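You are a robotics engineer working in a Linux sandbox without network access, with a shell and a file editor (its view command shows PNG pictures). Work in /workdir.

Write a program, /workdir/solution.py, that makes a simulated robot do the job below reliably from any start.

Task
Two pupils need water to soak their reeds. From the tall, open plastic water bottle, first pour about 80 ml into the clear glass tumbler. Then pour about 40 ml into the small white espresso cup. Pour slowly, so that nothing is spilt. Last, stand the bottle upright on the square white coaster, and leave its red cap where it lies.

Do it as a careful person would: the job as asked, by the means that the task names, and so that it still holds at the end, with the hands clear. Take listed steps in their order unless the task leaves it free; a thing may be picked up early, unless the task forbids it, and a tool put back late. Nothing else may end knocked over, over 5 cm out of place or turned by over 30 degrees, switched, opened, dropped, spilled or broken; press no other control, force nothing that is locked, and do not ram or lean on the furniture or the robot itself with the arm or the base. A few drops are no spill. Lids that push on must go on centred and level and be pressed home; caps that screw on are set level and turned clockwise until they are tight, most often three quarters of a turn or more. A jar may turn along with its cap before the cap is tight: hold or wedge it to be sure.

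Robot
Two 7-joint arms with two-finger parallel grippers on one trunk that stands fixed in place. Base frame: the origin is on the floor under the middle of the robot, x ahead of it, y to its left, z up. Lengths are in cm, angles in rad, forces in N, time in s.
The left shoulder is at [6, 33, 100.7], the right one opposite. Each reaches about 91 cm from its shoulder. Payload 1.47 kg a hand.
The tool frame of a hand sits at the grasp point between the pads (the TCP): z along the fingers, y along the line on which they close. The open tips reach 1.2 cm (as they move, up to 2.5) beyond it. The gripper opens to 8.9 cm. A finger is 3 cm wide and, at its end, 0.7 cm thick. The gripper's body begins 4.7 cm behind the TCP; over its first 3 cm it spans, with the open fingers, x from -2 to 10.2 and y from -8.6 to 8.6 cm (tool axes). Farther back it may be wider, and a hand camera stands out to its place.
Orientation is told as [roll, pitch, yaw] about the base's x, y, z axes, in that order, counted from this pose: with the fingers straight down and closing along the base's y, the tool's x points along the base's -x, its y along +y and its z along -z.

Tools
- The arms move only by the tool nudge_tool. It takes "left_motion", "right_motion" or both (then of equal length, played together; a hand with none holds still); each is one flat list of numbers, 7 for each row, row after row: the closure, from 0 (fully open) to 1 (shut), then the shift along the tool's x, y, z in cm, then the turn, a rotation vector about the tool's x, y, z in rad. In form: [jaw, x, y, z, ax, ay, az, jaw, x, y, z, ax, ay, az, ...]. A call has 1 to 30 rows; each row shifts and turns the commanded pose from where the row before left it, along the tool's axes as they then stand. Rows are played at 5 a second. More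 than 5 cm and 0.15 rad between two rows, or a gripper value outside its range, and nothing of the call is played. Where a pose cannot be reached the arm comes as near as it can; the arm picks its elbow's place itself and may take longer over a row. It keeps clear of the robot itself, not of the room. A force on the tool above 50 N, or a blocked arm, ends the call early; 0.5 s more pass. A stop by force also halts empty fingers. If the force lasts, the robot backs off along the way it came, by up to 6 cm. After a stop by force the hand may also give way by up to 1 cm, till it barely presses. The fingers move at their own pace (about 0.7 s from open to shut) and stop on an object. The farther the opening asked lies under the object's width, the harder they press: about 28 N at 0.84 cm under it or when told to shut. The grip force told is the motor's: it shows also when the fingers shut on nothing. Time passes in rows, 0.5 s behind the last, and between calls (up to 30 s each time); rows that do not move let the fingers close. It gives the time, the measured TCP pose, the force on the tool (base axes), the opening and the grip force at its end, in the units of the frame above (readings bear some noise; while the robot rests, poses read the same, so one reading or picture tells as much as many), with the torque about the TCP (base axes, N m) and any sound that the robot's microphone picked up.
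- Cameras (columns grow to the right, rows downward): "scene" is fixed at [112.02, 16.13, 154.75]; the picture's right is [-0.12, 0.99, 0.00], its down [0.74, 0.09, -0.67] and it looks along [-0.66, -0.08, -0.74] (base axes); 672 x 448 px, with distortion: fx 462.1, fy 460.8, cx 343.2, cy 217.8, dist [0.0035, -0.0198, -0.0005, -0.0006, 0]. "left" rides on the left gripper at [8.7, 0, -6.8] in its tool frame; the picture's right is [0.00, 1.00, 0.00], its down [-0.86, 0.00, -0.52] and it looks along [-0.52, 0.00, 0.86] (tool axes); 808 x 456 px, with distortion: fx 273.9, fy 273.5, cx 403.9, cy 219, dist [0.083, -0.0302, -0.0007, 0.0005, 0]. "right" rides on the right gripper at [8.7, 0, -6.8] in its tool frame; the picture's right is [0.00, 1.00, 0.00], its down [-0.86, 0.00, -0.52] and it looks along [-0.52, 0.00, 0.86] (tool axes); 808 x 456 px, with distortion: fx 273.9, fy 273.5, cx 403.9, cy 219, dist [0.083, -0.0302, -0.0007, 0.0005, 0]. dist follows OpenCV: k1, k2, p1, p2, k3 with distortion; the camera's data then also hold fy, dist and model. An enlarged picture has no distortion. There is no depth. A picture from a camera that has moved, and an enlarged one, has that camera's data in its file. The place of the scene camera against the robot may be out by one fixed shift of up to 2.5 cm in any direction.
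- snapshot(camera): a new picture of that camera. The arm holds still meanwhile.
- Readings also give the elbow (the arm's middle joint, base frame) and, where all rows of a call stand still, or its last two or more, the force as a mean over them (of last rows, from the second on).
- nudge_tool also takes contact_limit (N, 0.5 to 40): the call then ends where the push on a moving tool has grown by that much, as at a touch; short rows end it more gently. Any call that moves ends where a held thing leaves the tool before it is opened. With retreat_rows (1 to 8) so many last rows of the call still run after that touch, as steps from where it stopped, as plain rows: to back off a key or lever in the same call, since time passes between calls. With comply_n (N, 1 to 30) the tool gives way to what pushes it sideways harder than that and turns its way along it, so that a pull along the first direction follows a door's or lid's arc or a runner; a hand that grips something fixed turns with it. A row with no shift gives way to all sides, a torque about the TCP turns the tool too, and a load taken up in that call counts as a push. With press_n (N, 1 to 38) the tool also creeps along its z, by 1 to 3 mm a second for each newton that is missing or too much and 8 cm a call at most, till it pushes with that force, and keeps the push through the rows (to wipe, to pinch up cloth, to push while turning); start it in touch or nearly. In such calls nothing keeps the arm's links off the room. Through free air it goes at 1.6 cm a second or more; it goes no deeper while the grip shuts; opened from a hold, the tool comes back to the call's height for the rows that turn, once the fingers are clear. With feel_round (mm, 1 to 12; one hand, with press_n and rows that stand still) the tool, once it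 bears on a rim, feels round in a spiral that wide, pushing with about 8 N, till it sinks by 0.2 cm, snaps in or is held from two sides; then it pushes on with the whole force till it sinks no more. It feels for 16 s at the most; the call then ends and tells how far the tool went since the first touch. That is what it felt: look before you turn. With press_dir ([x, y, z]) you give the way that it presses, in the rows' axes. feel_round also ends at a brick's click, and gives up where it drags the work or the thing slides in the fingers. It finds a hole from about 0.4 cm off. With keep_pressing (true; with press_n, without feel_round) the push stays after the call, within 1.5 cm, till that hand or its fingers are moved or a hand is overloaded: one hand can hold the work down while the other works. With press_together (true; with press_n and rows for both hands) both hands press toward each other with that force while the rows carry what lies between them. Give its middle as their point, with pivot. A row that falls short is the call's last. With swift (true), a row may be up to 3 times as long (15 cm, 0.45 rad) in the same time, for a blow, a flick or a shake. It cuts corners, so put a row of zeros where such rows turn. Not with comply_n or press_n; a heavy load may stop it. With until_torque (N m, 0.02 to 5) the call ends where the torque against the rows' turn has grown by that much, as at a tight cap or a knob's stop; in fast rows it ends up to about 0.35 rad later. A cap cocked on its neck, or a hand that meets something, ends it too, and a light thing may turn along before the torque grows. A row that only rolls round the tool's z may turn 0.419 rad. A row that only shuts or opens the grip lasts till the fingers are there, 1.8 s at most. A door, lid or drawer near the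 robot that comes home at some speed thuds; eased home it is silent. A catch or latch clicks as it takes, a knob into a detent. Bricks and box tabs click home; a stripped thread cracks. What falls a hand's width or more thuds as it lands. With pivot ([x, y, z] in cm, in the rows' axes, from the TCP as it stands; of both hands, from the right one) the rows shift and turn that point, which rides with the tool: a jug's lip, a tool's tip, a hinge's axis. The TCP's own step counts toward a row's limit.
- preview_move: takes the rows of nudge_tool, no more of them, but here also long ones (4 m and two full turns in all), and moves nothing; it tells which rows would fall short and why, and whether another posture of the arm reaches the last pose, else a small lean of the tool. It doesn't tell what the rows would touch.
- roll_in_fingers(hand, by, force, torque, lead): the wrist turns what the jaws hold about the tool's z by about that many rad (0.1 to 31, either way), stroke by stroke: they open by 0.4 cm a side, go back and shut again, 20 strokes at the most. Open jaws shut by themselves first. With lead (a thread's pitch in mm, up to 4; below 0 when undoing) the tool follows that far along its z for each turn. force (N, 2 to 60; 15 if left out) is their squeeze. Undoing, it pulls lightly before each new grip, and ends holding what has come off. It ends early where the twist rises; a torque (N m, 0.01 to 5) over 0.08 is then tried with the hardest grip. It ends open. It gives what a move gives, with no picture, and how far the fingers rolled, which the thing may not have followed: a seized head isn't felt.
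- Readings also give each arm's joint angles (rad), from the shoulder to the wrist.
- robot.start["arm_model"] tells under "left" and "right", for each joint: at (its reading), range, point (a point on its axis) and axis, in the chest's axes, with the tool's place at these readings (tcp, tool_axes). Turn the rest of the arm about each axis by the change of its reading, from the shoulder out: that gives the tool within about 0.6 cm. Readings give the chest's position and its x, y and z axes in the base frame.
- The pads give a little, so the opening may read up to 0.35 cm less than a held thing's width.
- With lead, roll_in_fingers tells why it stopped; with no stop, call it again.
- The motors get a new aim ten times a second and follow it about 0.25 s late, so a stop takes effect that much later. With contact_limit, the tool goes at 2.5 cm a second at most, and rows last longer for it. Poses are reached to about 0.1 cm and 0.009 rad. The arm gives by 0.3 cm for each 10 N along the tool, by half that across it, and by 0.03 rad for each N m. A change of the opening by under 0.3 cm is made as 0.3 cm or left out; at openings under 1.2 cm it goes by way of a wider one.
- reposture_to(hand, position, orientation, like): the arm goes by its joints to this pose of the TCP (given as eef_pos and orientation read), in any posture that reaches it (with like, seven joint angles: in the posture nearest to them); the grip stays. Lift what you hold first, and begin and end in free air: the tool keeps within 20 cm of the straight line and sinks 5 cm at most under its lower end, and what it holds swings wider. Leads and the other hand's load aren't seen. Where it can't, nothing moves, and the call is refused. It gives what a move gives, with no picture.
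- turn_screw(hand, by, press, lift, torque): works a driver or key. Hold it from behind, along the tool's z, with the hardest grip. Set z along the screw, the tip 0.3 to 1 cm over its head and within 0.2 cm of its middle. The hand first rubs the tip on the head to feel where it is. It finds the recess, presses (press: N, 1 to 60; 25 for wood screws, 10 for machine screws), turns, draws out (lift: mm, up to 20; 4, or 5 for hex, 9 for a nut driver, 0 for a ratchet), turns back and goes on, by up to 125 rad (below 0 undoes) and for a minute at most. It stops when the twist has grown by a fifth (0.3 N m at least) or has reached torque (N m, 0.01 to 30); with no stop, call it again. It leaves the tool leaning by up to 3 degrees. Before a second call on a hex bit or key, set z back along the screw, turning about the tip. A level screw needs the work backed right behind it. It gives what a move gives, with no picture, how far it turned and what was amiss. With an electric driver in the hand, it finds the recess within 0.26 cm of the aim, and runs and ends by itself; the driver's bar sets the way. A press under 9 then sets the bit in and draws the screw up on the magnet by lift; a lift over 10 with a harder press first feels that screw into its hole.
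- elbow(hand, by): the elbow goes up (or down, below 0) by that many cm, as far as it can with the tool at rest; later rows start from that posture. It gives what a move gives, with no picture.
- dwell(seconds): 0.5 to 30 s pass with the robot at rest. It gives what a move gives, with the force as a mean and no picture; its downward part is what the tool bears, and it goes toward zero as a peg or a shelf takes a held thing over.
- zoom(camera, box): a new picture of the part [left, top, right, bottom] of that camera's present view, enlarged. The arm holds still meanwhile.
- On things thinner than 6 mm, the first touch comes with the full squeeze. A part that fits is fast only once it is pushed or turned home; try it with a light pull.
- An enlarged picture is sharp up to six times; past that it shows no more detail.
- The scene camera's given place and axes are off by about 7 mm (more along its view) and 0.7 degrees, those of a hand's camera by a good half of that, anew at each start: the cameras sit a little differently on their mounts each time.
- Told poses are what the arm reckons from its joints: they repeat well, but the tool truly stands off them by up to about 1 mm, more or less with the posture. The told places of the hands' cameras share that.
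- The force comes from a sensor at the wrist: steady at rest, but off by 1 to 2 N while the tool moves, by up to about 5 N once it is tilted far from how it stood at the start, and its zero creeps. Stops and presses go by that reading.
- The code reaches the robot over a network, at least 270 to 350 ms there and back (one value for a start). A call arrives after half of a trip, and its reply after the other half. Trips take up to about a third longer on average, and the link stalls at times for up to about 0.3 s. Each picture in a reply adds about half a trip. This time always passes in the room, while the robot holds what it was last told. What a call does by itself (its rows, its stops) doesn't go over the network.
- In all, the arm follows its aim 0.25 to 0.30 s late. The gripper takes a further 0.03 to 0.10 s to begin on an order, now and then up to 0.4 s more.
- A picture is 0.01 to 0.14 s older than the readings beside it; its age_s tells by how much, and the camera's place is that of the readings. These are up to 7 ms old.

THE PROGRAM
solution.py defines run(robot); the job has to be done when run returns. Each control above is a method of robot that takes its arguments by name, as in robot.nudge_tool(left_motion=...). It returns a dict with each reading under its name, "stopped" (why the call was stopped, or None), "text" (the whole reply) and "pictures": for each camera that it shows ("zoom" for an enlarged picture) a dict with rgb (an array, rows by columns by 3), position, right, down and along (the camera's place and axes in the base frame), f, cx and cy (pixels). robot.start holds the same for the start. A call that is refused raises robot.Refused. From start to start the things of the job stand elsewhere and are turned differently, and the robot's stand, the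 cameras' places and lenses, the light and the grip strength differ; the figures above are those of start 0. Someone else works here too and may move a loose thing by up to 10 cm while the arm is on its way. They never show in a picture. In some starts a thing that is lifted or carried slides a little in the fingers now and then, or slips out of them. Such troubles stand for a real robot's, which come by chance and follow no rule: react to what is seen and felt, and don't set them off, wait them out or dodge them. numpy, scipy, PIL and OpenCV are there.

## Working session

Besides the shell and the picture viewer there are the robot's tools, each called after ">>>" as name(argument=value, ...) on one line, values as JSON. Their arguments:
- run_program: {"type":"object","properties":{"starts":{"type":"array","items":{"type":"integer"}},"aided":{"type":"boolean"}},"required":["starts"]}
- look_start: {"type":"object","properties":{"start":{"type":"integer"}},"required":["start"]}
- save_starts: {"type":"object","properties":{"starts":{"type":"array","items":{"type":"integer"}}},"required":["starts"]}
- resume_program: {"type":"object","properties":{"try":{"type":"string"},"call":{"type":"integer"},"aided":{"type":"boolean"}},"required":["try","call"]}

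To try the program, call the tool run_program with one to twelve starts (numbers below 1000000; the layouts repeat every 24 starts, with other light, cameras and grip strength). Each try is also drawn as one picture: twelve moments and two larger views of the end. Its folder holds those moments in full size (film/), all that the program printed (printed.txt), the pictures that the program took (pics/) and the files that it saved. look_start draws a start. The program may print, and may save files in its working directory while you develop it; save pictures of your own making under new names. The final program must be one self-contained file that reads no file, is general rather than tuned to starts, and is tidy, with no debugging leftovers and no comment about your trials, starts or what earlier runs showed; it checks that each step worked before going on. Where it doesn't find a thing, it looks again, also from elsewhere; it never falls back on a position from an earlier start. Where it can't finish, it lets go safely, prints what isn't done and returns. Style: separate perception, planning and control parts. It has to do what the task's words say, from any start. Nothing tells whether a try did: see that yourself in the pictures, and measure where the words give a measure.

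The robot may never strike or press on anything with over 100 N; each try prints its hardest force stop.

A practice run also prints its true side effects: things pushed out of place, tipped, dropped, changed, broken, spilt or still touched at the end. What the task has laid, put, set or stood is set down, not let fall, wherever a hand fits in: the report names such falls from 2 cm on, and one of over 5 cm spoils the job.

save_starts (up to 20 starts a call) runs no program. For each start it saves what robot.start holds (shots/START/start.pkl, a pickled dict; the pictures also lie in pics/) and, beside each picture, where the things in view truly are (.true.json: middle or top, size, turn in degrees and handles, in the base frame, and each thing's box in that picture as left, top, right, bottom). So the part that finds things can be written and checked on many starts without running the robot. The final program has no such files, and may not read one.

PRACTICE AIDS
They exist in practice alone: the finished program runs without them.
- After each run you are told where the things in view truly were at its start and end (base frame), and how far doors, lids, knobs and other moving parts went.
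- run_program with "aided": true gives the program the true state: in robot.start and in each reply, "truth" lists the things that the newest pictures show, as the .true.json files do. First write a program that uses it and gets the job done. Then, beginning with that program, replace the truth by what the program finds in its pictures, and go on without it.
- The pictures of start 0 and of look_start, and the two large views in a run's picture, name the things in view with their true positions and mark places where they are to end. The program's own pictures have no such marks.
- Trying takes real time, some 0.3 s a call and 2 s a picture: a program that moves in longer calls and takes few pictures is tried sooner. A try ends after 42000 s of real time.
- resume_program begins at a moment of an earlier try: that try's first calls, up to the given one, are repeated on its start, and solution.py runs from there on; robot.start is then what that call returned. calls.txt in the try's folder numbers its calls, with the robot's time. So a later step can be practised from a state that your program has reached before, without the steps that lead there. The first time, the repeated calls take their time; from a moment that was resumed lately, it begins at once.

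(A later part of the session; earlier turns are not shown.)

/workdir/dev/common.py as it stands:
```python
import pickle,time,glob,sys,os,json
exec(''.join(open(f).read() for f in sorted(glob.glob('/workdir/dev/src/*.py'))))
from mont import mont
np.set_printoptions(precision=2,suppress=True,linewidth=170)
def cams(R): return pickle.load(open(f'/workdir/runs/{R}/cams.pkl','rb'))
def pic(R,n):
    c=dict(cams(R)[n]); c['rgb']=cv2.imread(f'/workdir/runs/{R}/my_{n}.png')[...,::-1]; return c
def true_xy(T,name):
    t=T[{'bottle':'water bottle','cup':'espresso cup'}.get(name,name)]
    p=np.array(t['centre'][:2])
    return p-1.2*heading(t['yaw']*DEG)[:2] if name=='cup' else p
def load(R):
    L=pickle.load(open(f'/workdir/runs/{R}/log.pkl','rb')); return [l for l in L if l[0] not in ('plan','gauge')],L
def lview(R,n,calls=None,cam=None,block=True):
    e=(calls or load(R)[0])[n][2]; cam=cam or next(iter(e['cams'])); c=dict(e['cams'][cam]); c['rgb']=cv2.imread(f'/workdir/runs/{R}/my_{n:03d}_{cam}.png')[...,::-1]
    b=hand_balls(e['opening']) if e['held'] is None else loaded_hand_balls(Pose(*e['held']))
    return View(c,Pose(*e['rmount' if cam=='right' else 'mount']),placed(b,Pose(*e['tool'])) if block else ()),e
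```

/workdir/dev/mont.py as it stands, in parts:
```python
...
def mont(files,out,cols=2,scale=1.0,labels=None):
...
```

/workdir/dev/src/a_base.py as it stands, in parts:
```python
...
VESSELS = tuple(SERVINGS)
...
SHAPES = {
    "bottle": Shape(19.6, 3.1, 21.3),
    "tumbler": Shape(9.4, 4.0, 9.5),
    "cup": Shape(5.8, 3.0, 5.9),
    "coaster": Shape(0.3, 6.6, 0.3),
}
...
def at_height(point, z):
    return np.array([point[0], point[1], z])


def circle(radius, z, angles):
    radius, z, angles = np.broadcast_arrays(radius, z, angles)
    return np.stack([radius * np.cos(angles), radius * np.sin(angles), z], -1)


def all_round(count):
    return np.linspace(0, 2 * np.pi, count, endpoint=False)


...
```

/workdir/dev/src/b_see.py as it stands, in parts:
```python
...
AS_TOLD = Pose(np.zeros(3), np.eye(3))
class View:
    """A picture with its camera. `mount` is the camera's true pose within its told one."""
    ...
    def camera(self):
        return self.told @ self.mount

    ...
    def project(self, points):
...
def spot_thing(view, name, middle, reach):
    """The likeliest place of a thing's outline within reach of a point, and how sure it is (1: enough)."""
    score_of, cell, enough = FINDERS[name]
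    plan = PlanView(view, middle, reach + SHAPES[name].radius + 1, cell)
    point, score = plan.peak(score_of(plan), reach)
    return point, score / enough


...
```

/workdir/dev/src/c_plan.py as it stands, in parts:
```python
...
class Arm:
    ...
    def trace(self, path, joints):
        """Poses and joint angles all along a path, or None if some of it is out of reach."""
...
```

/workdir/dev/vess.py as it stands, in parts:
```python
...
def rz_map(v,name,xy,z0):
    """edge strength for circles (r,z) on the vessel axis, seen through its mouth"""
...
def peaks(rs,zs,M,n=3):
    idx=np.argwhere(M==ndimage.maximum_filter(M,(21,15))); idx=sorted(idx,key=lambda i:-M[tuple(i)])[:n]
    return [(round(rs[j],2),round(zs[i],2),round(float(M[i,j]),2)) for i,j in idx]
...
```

```bash
cd /workdir/dev && cat > t41.py <<'E'
from vess import *
from multiprocessing import Pool
cv2.setNumThreads(1)
def loadpic(f):
    c=json.load(open(f[:-4]+'.json')); c['rgb']=cv2.imread(f)[...,::-1]; return View(c)
def truth(s):
    T={}
    for cam in ('scene','left','right'):
        for t in json.load(open(f'/workdir/shots/{s}/pics/000_{cam}.true.json'))['things']: T[t['name']]=t
    return T
def one(s):
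    T=truth(s); fs=sorted(glob.glob(f'/workdir/runs/016_start{s}/pics/*_left.png')+glob.glob(f'/workdir/runs/016_start{s}/pics/*_right.png'))[-16:]
    out=[]
    for name in VESSELS:
        xy=true_xy(T,name)
        for f in fs:
            v=loadpic(f); P=at_height(xy,75.05+SHAPES[name].mark); d=v.camera.p-P
            el=np.degrees(np.arcsin(d[2]/np.linalg.norm(d))); px=v.project(P)
            if not(20<px[0]<790 and 15<px[1]<440): continue
            pt,sure=spot_thing(v,name,P,2.0)
            out.append((s,name,os.path.basename(f),round(el),round(float(np.linalg.norm(d))),round(float(sure),2),pt))
    return out
if __name__=='__main__':
    res=Pool(6).map(one,range(12,24)); pickle.dump(res,open('c41.pkl','wb'))
    for o in res[1]+res[2]: print(o[:6])
E
python t41.py
```

```text
(13, 'tumbler', '065_left.png', 73, 14, 2.22)
(13, 'tumbler', '073_left.png', 76, 13, 1.69)
(13, 'tumbler', '075_left.png', 74, 31, 0.1)
(13, 'tumbler', '079_left.png', 75, 31, 0.06)
(13, 'tumbler', '083_left.png', 61, 30, 0.81)
(13, 'tumbler', '085_left.png', 32, 19, 1.12)
(13, 'tumbler', '088_left.png', 16, 16, 0.88)
(13, 'tumbler', '093_left.png', 32, 19, 1.07)
(13, 'tumbler', '096_left.png', 66, 33, 0.41)
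(13, 'tumbler', '099_left.png', 65, 33, 0.4)
(13, 'tumbler', '103_right.png', 27, 94, 0.31)
(13, 'tumbler', '104_left.png', 34, 53, 1.85)
(13, 'tumbler', '106_right.png', 27, 94, 0.31)
(13, 'tumbler', '119_left.png', 32, 57, 1.86)
(13, 'cup', '083_left.png', 86, 30, 1.76)
(13, 'cup', '085_left.png', 78, 14, 1.34)
(13, 'cup', '093_left.png', 78, 14, 1.32)
(13, 'cup', '096_left.png', 75, 35, 0.21)
(13, 'cup', '099_left.png', 76, 34, 0.31)
(13, 'cup', '103_right.png', 33, 84, 1.07)
(13, 'cup', '104_left.png', 46, 47, 1.52)
(13, 'cup', '106_right.png', 33, 84, 1.09)
(13, 'cup', '107_left.png', 33, 39, 1.48)
(13, 'cup', '119_left.png', 42, 50, 1.5)
(14, 'tumbler', '169_left.png', 74, 14, 1.93)
(14, 'tumbler', '177_left.png', 75, 13, 1.6)
(14, 'tumbler', '179_left.png', 74, 31, 0.39)
(14, 'tumbler', '183_left.png', 75, 31, -0.0)
(14, 'tumbler', '206_right.png', 28, 91, 0.11)
(14, 'tumbler', '207_left.png', 36, 51, 0.79)
(14, 'tumbler', '209_right.png', 28, 91, 0.11)
(14, 'tumbler', '210_left.png', 23, 45, 0.78)
(14, 'tumbler', '221_left.png', 32, 55, 0.85)
(14, 'cup', '169_left.png', 47, 23, 1.54)
(14, 'cup', '179_left.png', 60, 38, 0.41)
(14, 'cup', '183_left.png', 61, 38, 0.47)
(14, 'cup', '187_left.png', 75, 30, 1.68)
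(14, 'cup', '190_left.png', 74, 14, 1.64)
(14, 'cup', '196_left.png', 76, 14, 1.56)
(14, 'cup', '199_left.png', 73, 35, 0.15)
(14, 'cup', '202_left.png', 72, 35, 0.04)
(14, 'cup', '206_right.png', 29, 96, 1.22)
(14, 'cup', '207_left.png', 34, 59, 1.52)
(14, 'cup', '209_right.png', 29, 96, 1.23)
(14, 'cup', '210_left.png', 24, 53, 1.38)
(14, 'cup', '221_left.png', 31, 64, 1.45)
```

```bash
cd /workdir/dev && cat > t42.py <<'E'
from t41 import *
res=pickle.load(open('c41.pkl','rb'))
def go(a):
    s,name=a
    T=truth(s); xy=true_xy(T,name)
    best=None
    for f in sorted(glob.glob(f'/workdir/runs/016_start{s}/pics/*_left.json')):
        c=json.load(open(f)); d=np.array(c['position'])-at_height(xy,75.05+SHAPES[name].mark)
        if np.linalg.norm(d)<16.5 and d[2]/np.linalg.norm(d)>0.88: best=f
    v=loadpic(best[:-5]+'.png'); pt,sure=spot_thing(v,name,at_height(xy,75.05+SHAPES[name].mark),2.0)
    rs,zs,M,P=rz_map(v,name,pt[:2],75.05); pk=peaks(rs,zs,M)
    im=v.rgb.astype(np.uint8)[...,::-1].copy()
    if name=='tumbler': im=np.uint8(255*(im/255.)**0.6)
    for (r,z,_),c in zip(pk,((0,0,255),(0,255,0),(255,0,0))):
        for p in v.project(at_height(P,75.05+z)+circle(r,0,all_round(16))): cv2.circle(im,tuple(np.int32(p.round())),1,c,-1)
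    c=np.int32(v.project(at_height(P,75.05+SHAPES[name].mark-1))); im=cv2.copyMakeBorder(im,150,150,150,150,0); w=120 if name=='tumbler' else 85
    im=cv2.resize(im[c[1]+150-w:c[1]+150+w,c[0]+150-w:c[0]+150+w],(340,340),interpolation=cv2.INTER_CUBIC)
    return s,name,os.path.basename(best),round(float(sure),2),np.array(pk).tolist(),im
out=Pool(6).map(go,[(s,n) for n in VESSELS for s in range(12,24)])
for o in out: print(o[:5])
mont([o[5] for o in out[:12]],'m1.png',4,1,[f'{o[0]} {o[2]}' for o in out[:12]])
mont([o[5] for o in out[12:]],'m2.png',4,1,[f'{o[0]} {o[2]}' for o in out[12:]])
E
python t42.py
```

```text
(12, 'tumbler', '080_left.json', 2.08, [[3.4, 4.04, 0.65], [3.41, 2.12, 0.41], [3.39, 1.44, 0.39]])
(13, 'tumbler', '073_left.json', 1.69, [[3.18, 4.48, 0.66], [3.15, 5.5, 0.49], [3.24, 2.52, 0.48]])
(14, 'tumbler', '177_left.json', 1.6, [[3.42, 3.56, 0.51], [3.37, 1.74, 0.47], [3.45, 1.5, 0.46]])
(15, 'tumbler', '074_left.json', 2.03, [[3.45, 3.88, 0.62], [3.47, 1.94, 0.51], [3.23, 4.38, 0.46]])
(16, 'tumbler', '135_left.json', 2.16, [[3.37, 4.24, 0.61], [3.69, 3.42, 0.44], [3.45, 2.24, 0.44]])
(17, 'tumbler', '073_left.json', 1.59, [[3.37, 3.48, 0.53], [3.57, 2.92, 0.43], [3.7, 2.58, 0.42]])
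(18, 'tumbler', '072_left.json', 2.17, [[3.38, 3.96, 0.66], [3.43, 2.18, 0.46], [3.18, 2.74, 0.42]])
(19, 'tumbler', '092_left.json', 1.73, [[3.39, 3.96, 0.68], [3.19, 2.78, 0.48], [3.42, 2.6, 0.48]])
(20, 'tumbler', '072_left.json', 1.96, [[3.42, 3.5, 0.54], [3.31, 3.84, 0.51], [3.23, 2.68, 0.48]])
(21, 'tumbler', '072_left.json', 2.03, [[3.45, 3.76, 0.65], [3.4, 1.86, 0.46], [3.49, 5.76, 0.43]])
(22, 'tumbler', '072_left.json', 1.58, [[3.27, 4.24, 0.65], [3.27, 2.98, 0.46], [3.26, 2.5, 0.44]])
(23, 'tumbler', '167_left.json', 1.96, [[3.45, 3.82, 0.62], [3.54, 1.58, 0.47], [3.27, 2.5, 0.45]])
(12, 'cup', '117_left.json', 1.48, [[2.48, 3.94, 0.58], [1.57, 1.3, 0.3], [1.61, 1.74, 0.3]])
(13, 'cup', '093_left.json', 1.32, [[2.42, 3.72, 0.65], [2.4, 4.66, 0.57], [1.6, 1.46, 0.36]])
(14, 'cup', '196_left.json', 1.56, [[2.39, 4.4, 0.56], [2.38, 3.78, 0.55], [2.61, 4.9, 0.41]])
(15, 'cup', '094_left.json', 1.53, [[2.51, 3.64, 0.59], [2.46, 4.2, 0.53], [1.63, 1.7, 0.38]])
(16, 'cup', '154_left.json', 1.59, [[2.47, 3.92, 0.52], [1.45, 2.48, 0.35], [1.59, 1.9, 0.35]])
(17, 'cup', '094_left.json', 1.71, [[2.4, 3.64, 0.63], [2.4, 4.64, 0.49], [1.43, 2.36, 0.35]])
(18, 'cup', '093_left.json', 1.56, [[2.46, 4.5, 0.51], [2.49, 3.68, 0.49], [1.57, 1.4, 0.35]])
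(19, 'cup', '167_left.json', 1.53, [[2.5, 3.82, 0.59], [2.46, 4.88, 0.45], [1.45, 2.62, 0.35]])
(20, 'cup', '113_left.json', 1.62, [[2.42, 4.42, 0.54], [2.45, 3.74, 0.54], [1.58, 1.76, 0.38]])
(21, 'cup', '110_left.json', 1.39, [[2.51, 3.9, 0.6], [2.46, 4.76, 0.51], [1.63, 1.62, 0.39]])
(22, 'cup', '129_left.json', 1.72, [[2.44, 3.82, 0.6], [2.01, 4.9, 0.32], [1.55, 1.5, 0.31]])
(23, 'cup', '275_left.json', 1.55, [[2.53, 3.92, 0.61], [1.66, 1.82, 0.3], [1.36, 2.88, 0.28]])
```

View /workdir/dev/m1.png

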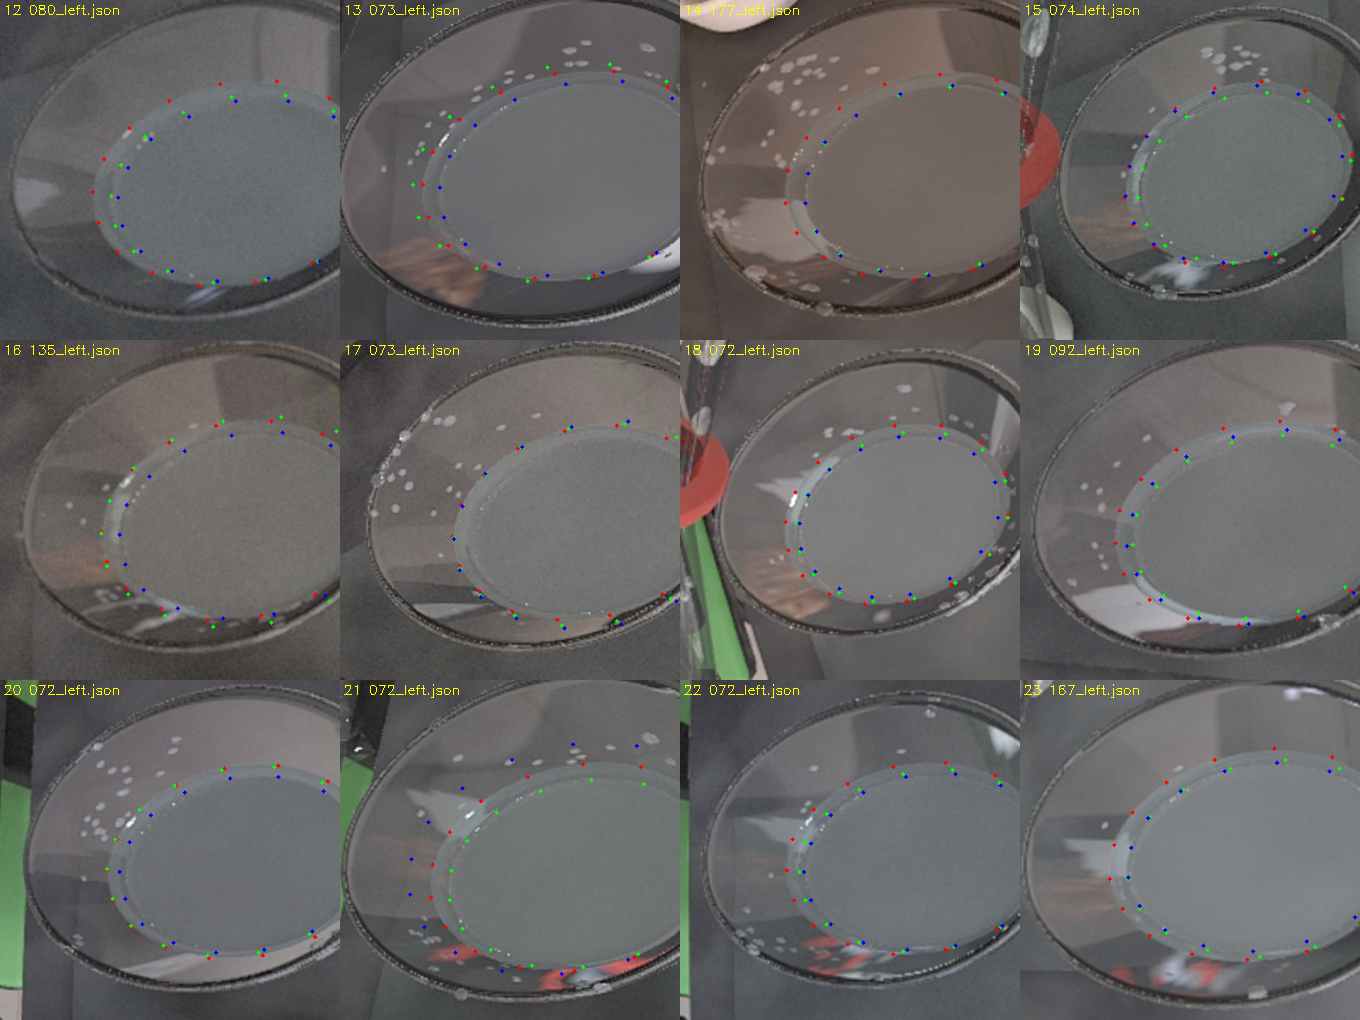

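View /workdir/dev/m2.png

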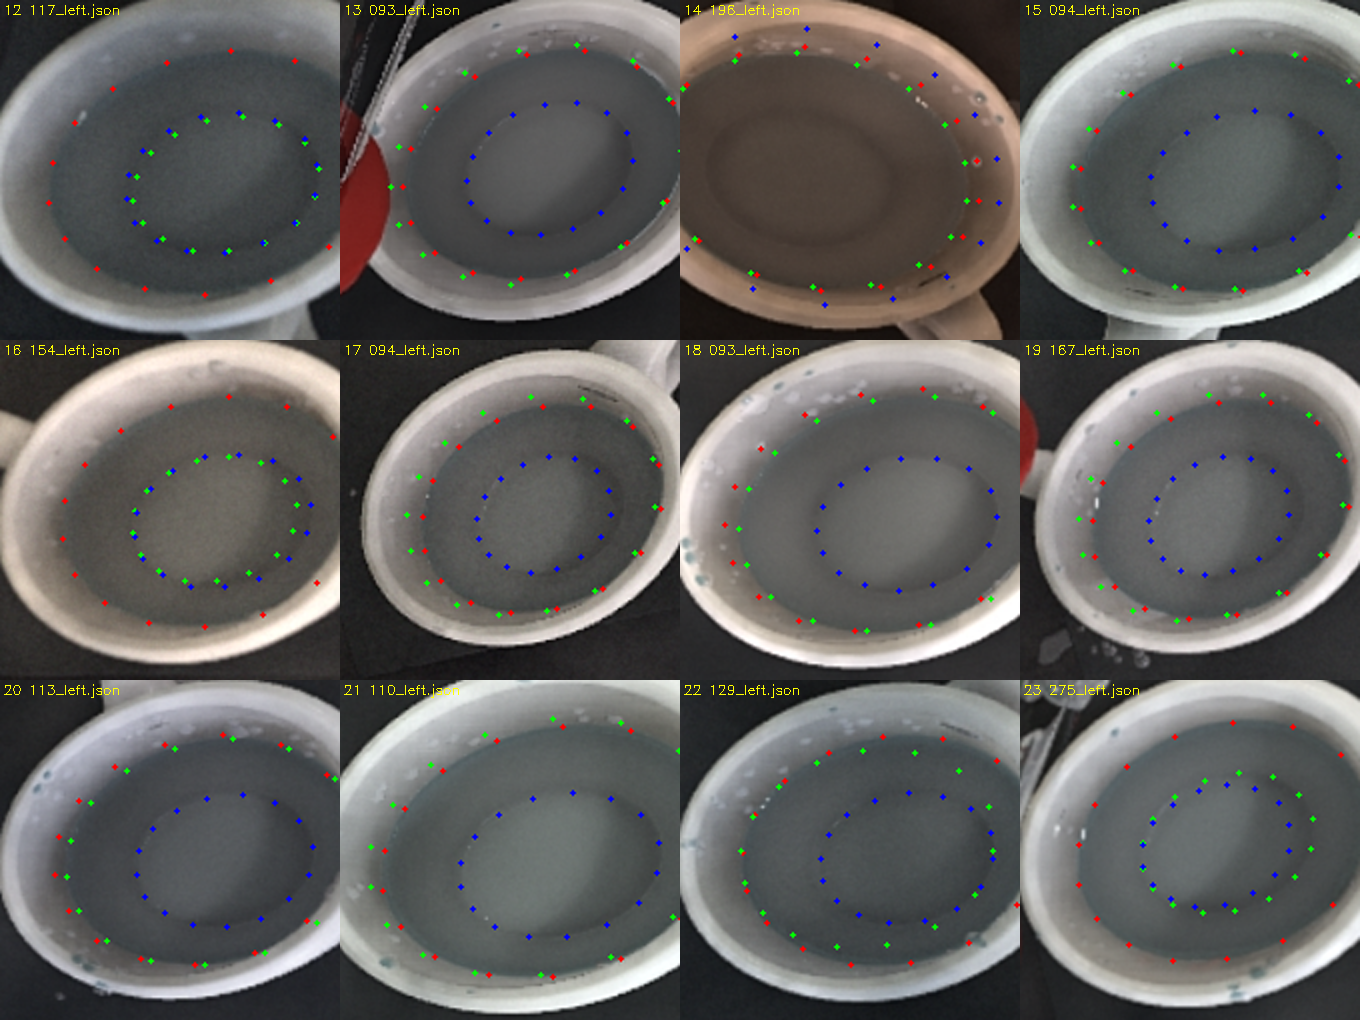

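```bash
cd /workdir/dev && ls -d ../runs/015* ../runs/012* | tr '\n' ' '; cat > t43.py <<'E'
from t41 import *
def go(a):
    R,name=a
    calls,L=load(R); out=[]
    close=None
    for n,c in enumerate(calls):
        e=c[2]
        if c[0]=='snapshot' and 'left' in e.get('cams',{}):
            try: xy=true_xy(e['true'],name)
            except Exception: continue
            d=np.array(e['cams']['left']['position'])-at_height(xy,75.05+SHAPES[name].mark)
            if np.linalg.norm(d)<16.5 and d[2]/np.linalg.norm(d)>0.88: close=(n,xy)
    n,xy=close
    for told in (False,True):
        v,e=lview(R,n,calls,block=False)
        if told: v.mount=AS_TOLD
        pt,sure=spot_thing(v,name,at_height(xy,75.05+SHAPES[name].mark),2.0)
        rs,zs,M,P=rz_map(v,name,pt[:2],75.05); out.append(('told' if told else 'mount',np.array(peaks(rs,zs,M,2)).tolist()))
    for l in open(f'/workdir/runs/{R}/trace.txt'):
        if 'VERIFY' in l and l.split()[-1]==name:
            n=int(l.split()[0][1:]); v,e=lview(R,n,calls); rs,zs,M,P=rz_map(v,name,true_xy(e['true'],name),75.1); out.append(('far',np.array(peaks(rs,zs,M,2)).tolist()))
    pr=[l.strip() for l in open(f'/workdir/runs/{R}/printed.txt') if 'into the '+name in l]
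    return R,name,pr[-1][-16:],out
Rs=[os.path.basename(r) for r in sorted(glob.glob('/workdir/runs/015*')+glob.glob('/workdir/runs/012*'))]
for o in Pool(6).map(go,[(R,n) for n in VESSELS for R in Rs]): print(*o)
E
python t43.py
```

```text
../runs/012_start11 ../runs/012_start26 ../runs/012_start27 ../runs/012_start3 ../runs/012_start4 ../runs/012_start5 ../runs/015_start24 ../runs/015_start25 ../runs/015_start28 ../runs/015_start29 ../runs/015_start30 ../runs/015_start31 ../runs/015_start32 ../runs/015_start34 ../runs/015_start35 012_start11 tumbler  (77 ml poured). [('mount', [[3.41, 3.68, 0.67], [3.44, 2.4, 0.45]]), ('told', [[3.44, 3.72, 0.58], [3.46, 1.86, 0.44]]), ('far', [[3.28, 3.8, 0.55], [3.37, 3.68, 0.55]])]
012_start26 tumbler  (81 ml poured). [('mount', [[3.12, 4.8, 0.48], [3.46, 2.14, 0.44]]), ('told', [[3.15, 4.42, 0.47], [3.35, 3.64, 0.42]]), ('far', [[3.36, 3.76, 0.54], [3.46, 3.62, 0.54]])]
012_start27 tumbler  (80 ml poured). [('mount', [[3.42, 3.9, 0.62], [3.51, 1.72, 0.44]]), ('told', [[3.54, 3.56, 0.62], [3.67, 1.12, 0.44]]), ('far', [[3.33, 3.82, 0.5], [2.64, 4.66, 0.41]])]
012_start3 tumbler  (80 ml poured). [('mount', [[3.36, 4.14, 0.67], [3.47, 2.5, 0.53]]), ('told', [[3.51, 3.64, 0.61], [3.65, 1.88, 0.47]]), ('far', [[3.41, 3.72, 0.54], [3.25, 3.94, 0.53]])]
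012_start4 tumbler  (81 ml poured). [('mount', [[3.39, 3.62, 0.54], [3.21, 4.48, 0.51]]), ('told', [[3.58, 3.56, 0.63], [3.35, 4.36, 0.5]]), ('far', [[3.43, 3.74, 0.56], [3.27, 3.98, 0.55]])]
012_start5 tumbler  (75 ml poured). [('mount', [[3.44, 3.6, 0.58], [3.51, 1.68, 0.45]]), ('told', [[3.46, 3.32, 0.51], [3.48, 2.36, 0.45]]), ('far', [[3.38, 3.7, 0.55], [2.36, 5.02, 0.41]])]
015_start24 tumbler  (77 ml poured). [('mount', [[3.35, 3.52, 0.49], [3.57, 2.98, 0.48]]), ('told', [[3.41, 8.38, 0.47], [3.44, 8.04, 0.47]]), ('far', [[2.89, 4.24, 0.45], [2.3, 4.96, 0.44]])]
015_start25 tumbler  (80 ml poured). [('mount', [[3.4, 3.88, 0.62], [3.48, 1.9, 0.43]]), ('told', [[3.42, 3.9, 0.61], [3.5, 1.82, 0.42]]), ('far', [[3.26, 3.96, 0.54], [3.34, 3.84, 0.54]])]
015_start28 tumbler  (78 ml poured). [('mount', [[3.54, 3.54, 0.5], [3.34, 4.0, 0.45]]), ('told', [[3.35, 3.84, 0.59], [3.65, 2.24, 0.34]]), ('far', [[3.35, 3.8, 0.52], [2.81, 4.48, 0.45]])]
015_start29 tumbler  (81 ml poured). [('mount', [[3.4, 4.0, 0.59], [3.47, 3.04, 0.5]]), ('told', [[3.43, 4.18, 0.6], [3.51, 3.16, 0.5]]), ('far', [[3.41, 3.8, 0.55], [2.65, 4.8, 0.44]])]
015_start30 tumbler  (83 ml poured). [('mount', [[3.42, 3.82, 0.63], [3.27, 2.36, 0.57]]), ('told', [[3.46, 3.44, 0.63], [3.32, 1.86, 0.55]]), ('far', [[3.32, 3.92, 0.55], [3.52, 3.64, 0.52]])]
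015_start31 tumbler  (77 ml poured). [('mount', [[3.34, 4.2, 0.71], [3.41, 2.3, 0.52]]), ('told', [[3.52, 3.56, 0.68], [3.6, 1.5, 0.53]]), ('far', [[3.4, 3.74, 0.56], [3.22, 4.0, 0.55]])]
015_start32 tumbler  (83 ml poured). [('mount', [[3.47, 3.58, 0.6], [3.29, 2.3, 0.57]]), ('told', [[3.5, 3.16, 0.54], [3.31, 1.98, 0.53]]), ('far', [[3.4, 3.84, 0.56], [2.74, 4.7, 0.41]])]
015_start34 tumbler  (79 ml poured). [('mount', [[3.46, 3.42, 0.62], [3.31, 3.94, 0.55]]), ('told', [[3.39, 3.68, 0.63], [3.19, 2.58, 0.55]]), ('far', [[3.29, 3.92, 0.56], [3.41, 3.74, 0.55]])]
015_start35 tumbler  (86 ml poured). [('mount', [[3.5, 3.7, 0.56], [3.48, 1.88, 0.46]]), ('told', [[3.44, 4.04, 0.61], [3.46, 1.4, 0.47]]), ('far', [[3.39, 3.92, 0.54], [3.31, 4.02, 0.54]])]
012_start11 cup  (36 ml poured). [('mount', [[2.52, 3.5, 0.61], [1.49, 2.24, 0.37]]), ('told', [[2.49, 3.8, 0.61], [1.61, 1.96, 0.36]]), ('far', [[2.46, 3.32, 0.65], [2.6, 3.86, 0.35]])]
012_start26 cup  (40 ml poured). [('mount', [[2.39, 4.22, 0.62], [2.56, 4.88, 0.48]]), ('told', [[2.4, 3.94, 0.62], [1.35, 3.1, 0.31]]), ('far', [[2.48, 3.3, 0.54], [2.6, 3.76, 0.46]])]
012_start27 cup  (38 ml poured). [('mount', [[2.48, 3.64, 0.54], [2.45, 4.84, 0.53]]), ('told', [[2.48, 4.04, 0.54], [2.46, 4.9, 0.53]]), ('far', [[2.51, 3.16, 0.59], [2.59, 3.74, 0.36]])]
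012_start3 cup  (35 ml poured). [('mount', [[2.53, 3.3, 0.54], [2.47, 4.52, 0.45]]), ('told', [[2.52, 3.64, 0.55], [2.47, 4.78, 0.45]]), ('far', [[2.5, 3.22, 0.59], [2.4, 4.66, 0.32]])]
012_start4 cup  (44 ml poured). [('mount', [[2.44, 4.06, 0.69], [1.59, 1.56, 0.32]]), ('told', [[2.43, 4.9, 0.59], [1.55, 2.58, 0.31]]), ('far', [[2.49, 3.42, 0.66], [2.6, 3.78, 0.35]])]
012_start5 cup  (42 ml poured). [('mount', [[2.54, 3.6, 0.55], [1.62, 1.68, 0.33]]), ('told', [[2.53, 3.48, 0.55], [2.45, 4.28, 0.47]]), ('far', [[2.5, 3.44, 0.65], [1.16, 2.22, 0.27]])]
015_start24 cup  (39 ml poured). [('mount', [[2.46, 3.78, 0.56], [1.51, 2.18, 0.38]]), ('told', [[2.21, 4.22, 0.62], [1.32, 2.68, 0.39]]), ('far', [[2.49, 3.3, 0.62], [2.58, 3.62, 0.36]])]
015_start25 cup  (39 ml poured). [('mount', [[2.47, 3.8, 0.61], [2.09, 4.82, 0.39]]), ('told', [[2.47, 3.96, 0.61], [2.09, 4.9, 0.38]]), ('far', [[2.51, 3.46, 0.6], [2.31, 4.42, 0.4]])]
015_start28 cup  (40 ml poured). [('mount', [[2.47, 3.94, 0.57], [2.43, 4.74, 0.44]]), ('told', [[2.41, 3.82, 0.6], [2.39, 4.52, 0.46]]), ('far', [[2.49, 3.42, 0.67], [2.31, 4.42, 0.32]])]
015_start29 cup  (39 ml poured). [('mount', [[2.48, 3.68, 0.59], [2.46, 4.64, 0.49]]), ('told', [[2.46, 4.02, 0.59], [2.46, 4.88, 0.51]]), ('far', [[2.48, 3.32, 0.61], [2.28, 4.7, 0.37]])]
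015_start30 cup  (43 ml poured). [('mount', [[2.55, 3.8, 0.58], [2.47, 4.84, 0.46]]), ('told', [[2.54, 3.7, 0.6], [2.47, 4.66, 0.48]]), ('far', [[2.52, 3.66, 0.65], [2.35, 4.56, 0.37]])]
015_start31 cup  (37 ml poured). [('mount', [[2.49, 3.54, 0.58], [2.47, 4.52, 0.49]]), ('told', [[2.54, 3.66, 0.52], [2.5, 4.68, 0.49]]), ('far', [[2.55, 3.26, 0.53], [2.4, 3.48, 0.51]])]
015_start32 cup  (39 ml poured). [('mount', [[2.44, 3.9, 0.63], [1.44, 2.58, 0.32]]), ('told', [[2.41, 3.86, 0.66], [1.42, 2.56, 0.32]]), ('far', [[2.47, 3.34, 0.6], [2.57, 3.76, 0.38]])]
015_start34 cup  (39 ml poured). [('mount', [[2.46, 3.72, 0.6], [1.44, 2.42, 0.32]]), ('told', [[2.42, 3.78, 0.6], [1.41, 2.6, 0.33]]), ('far', [[2.48, 3.42, 0.6], [2.57, 4.0, 0.39]])]
015_start35 cup  (40 ml poured). [('mount', [[2.5, 3.84, 0.57], [1.61, 1.56, 0.39]]), ('told', [[2.52, 3.82, 0.56], [1.6, 1.78, 0.39]]), ('far', [[2.53, 3.32, 0.56], [2.28, 4.54, 0.34]])]
```

```bash
cd /workdir && cat > dev/count.py <<'E'
import sys,glob,re
for d in sorted(glob.glob(f'/workdir/runs/{sys.argv[1]}_start*')):
    rows=[l.split() for l in open(d+'/calls.txt')]
    def groups(kind,gap):
        t=[float(r[1]) for r in rows if r[3]==kind]
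        return [round(x) for i,x in enumerate(t) if i==0 or x-t[i-1]>gap]
    print(d.split('/')[-1],'end',rows[-1][1],'approaches',groups('elbow',6),'set-downs',groups('dwell',25))
E
python dev/count.py 016; cmp solution.py dev/final_v1.py && echo unchanged
```

```text
016_start12 end 307.6 approaches [108] set-downs [290]
016_start13 end 223.7 approaches [62] set-downs [208]
016_start14 end 380.1 approaches [62, 168, 216] set-downs [144, 362]
016_start15 end 227.8 approaches [63] set-downs [210]
016_start16 end 324.1 approaches [63, 162] set-downs [138, 307]
016_start17 end 227.6 approaches [63] set-downs [210]
016_start18 end 227.4 approaches [63] set-downs [211]
016_start19 end 368.1 approaches [63, 245] set-downs [223, 351]
016_start20 end 269.5 approaches [62] set-downs [253]
016_start21 end 259.6 approaches [61] set-downs [243]
016_start22 end 297.2 approaches [62] set-downs [281]
016_start23 end 552.4 approaches [62, 125, 189, 302, 366, 479] set-downs [104, 168, 281, 345, 458, 538]
unchanged
```

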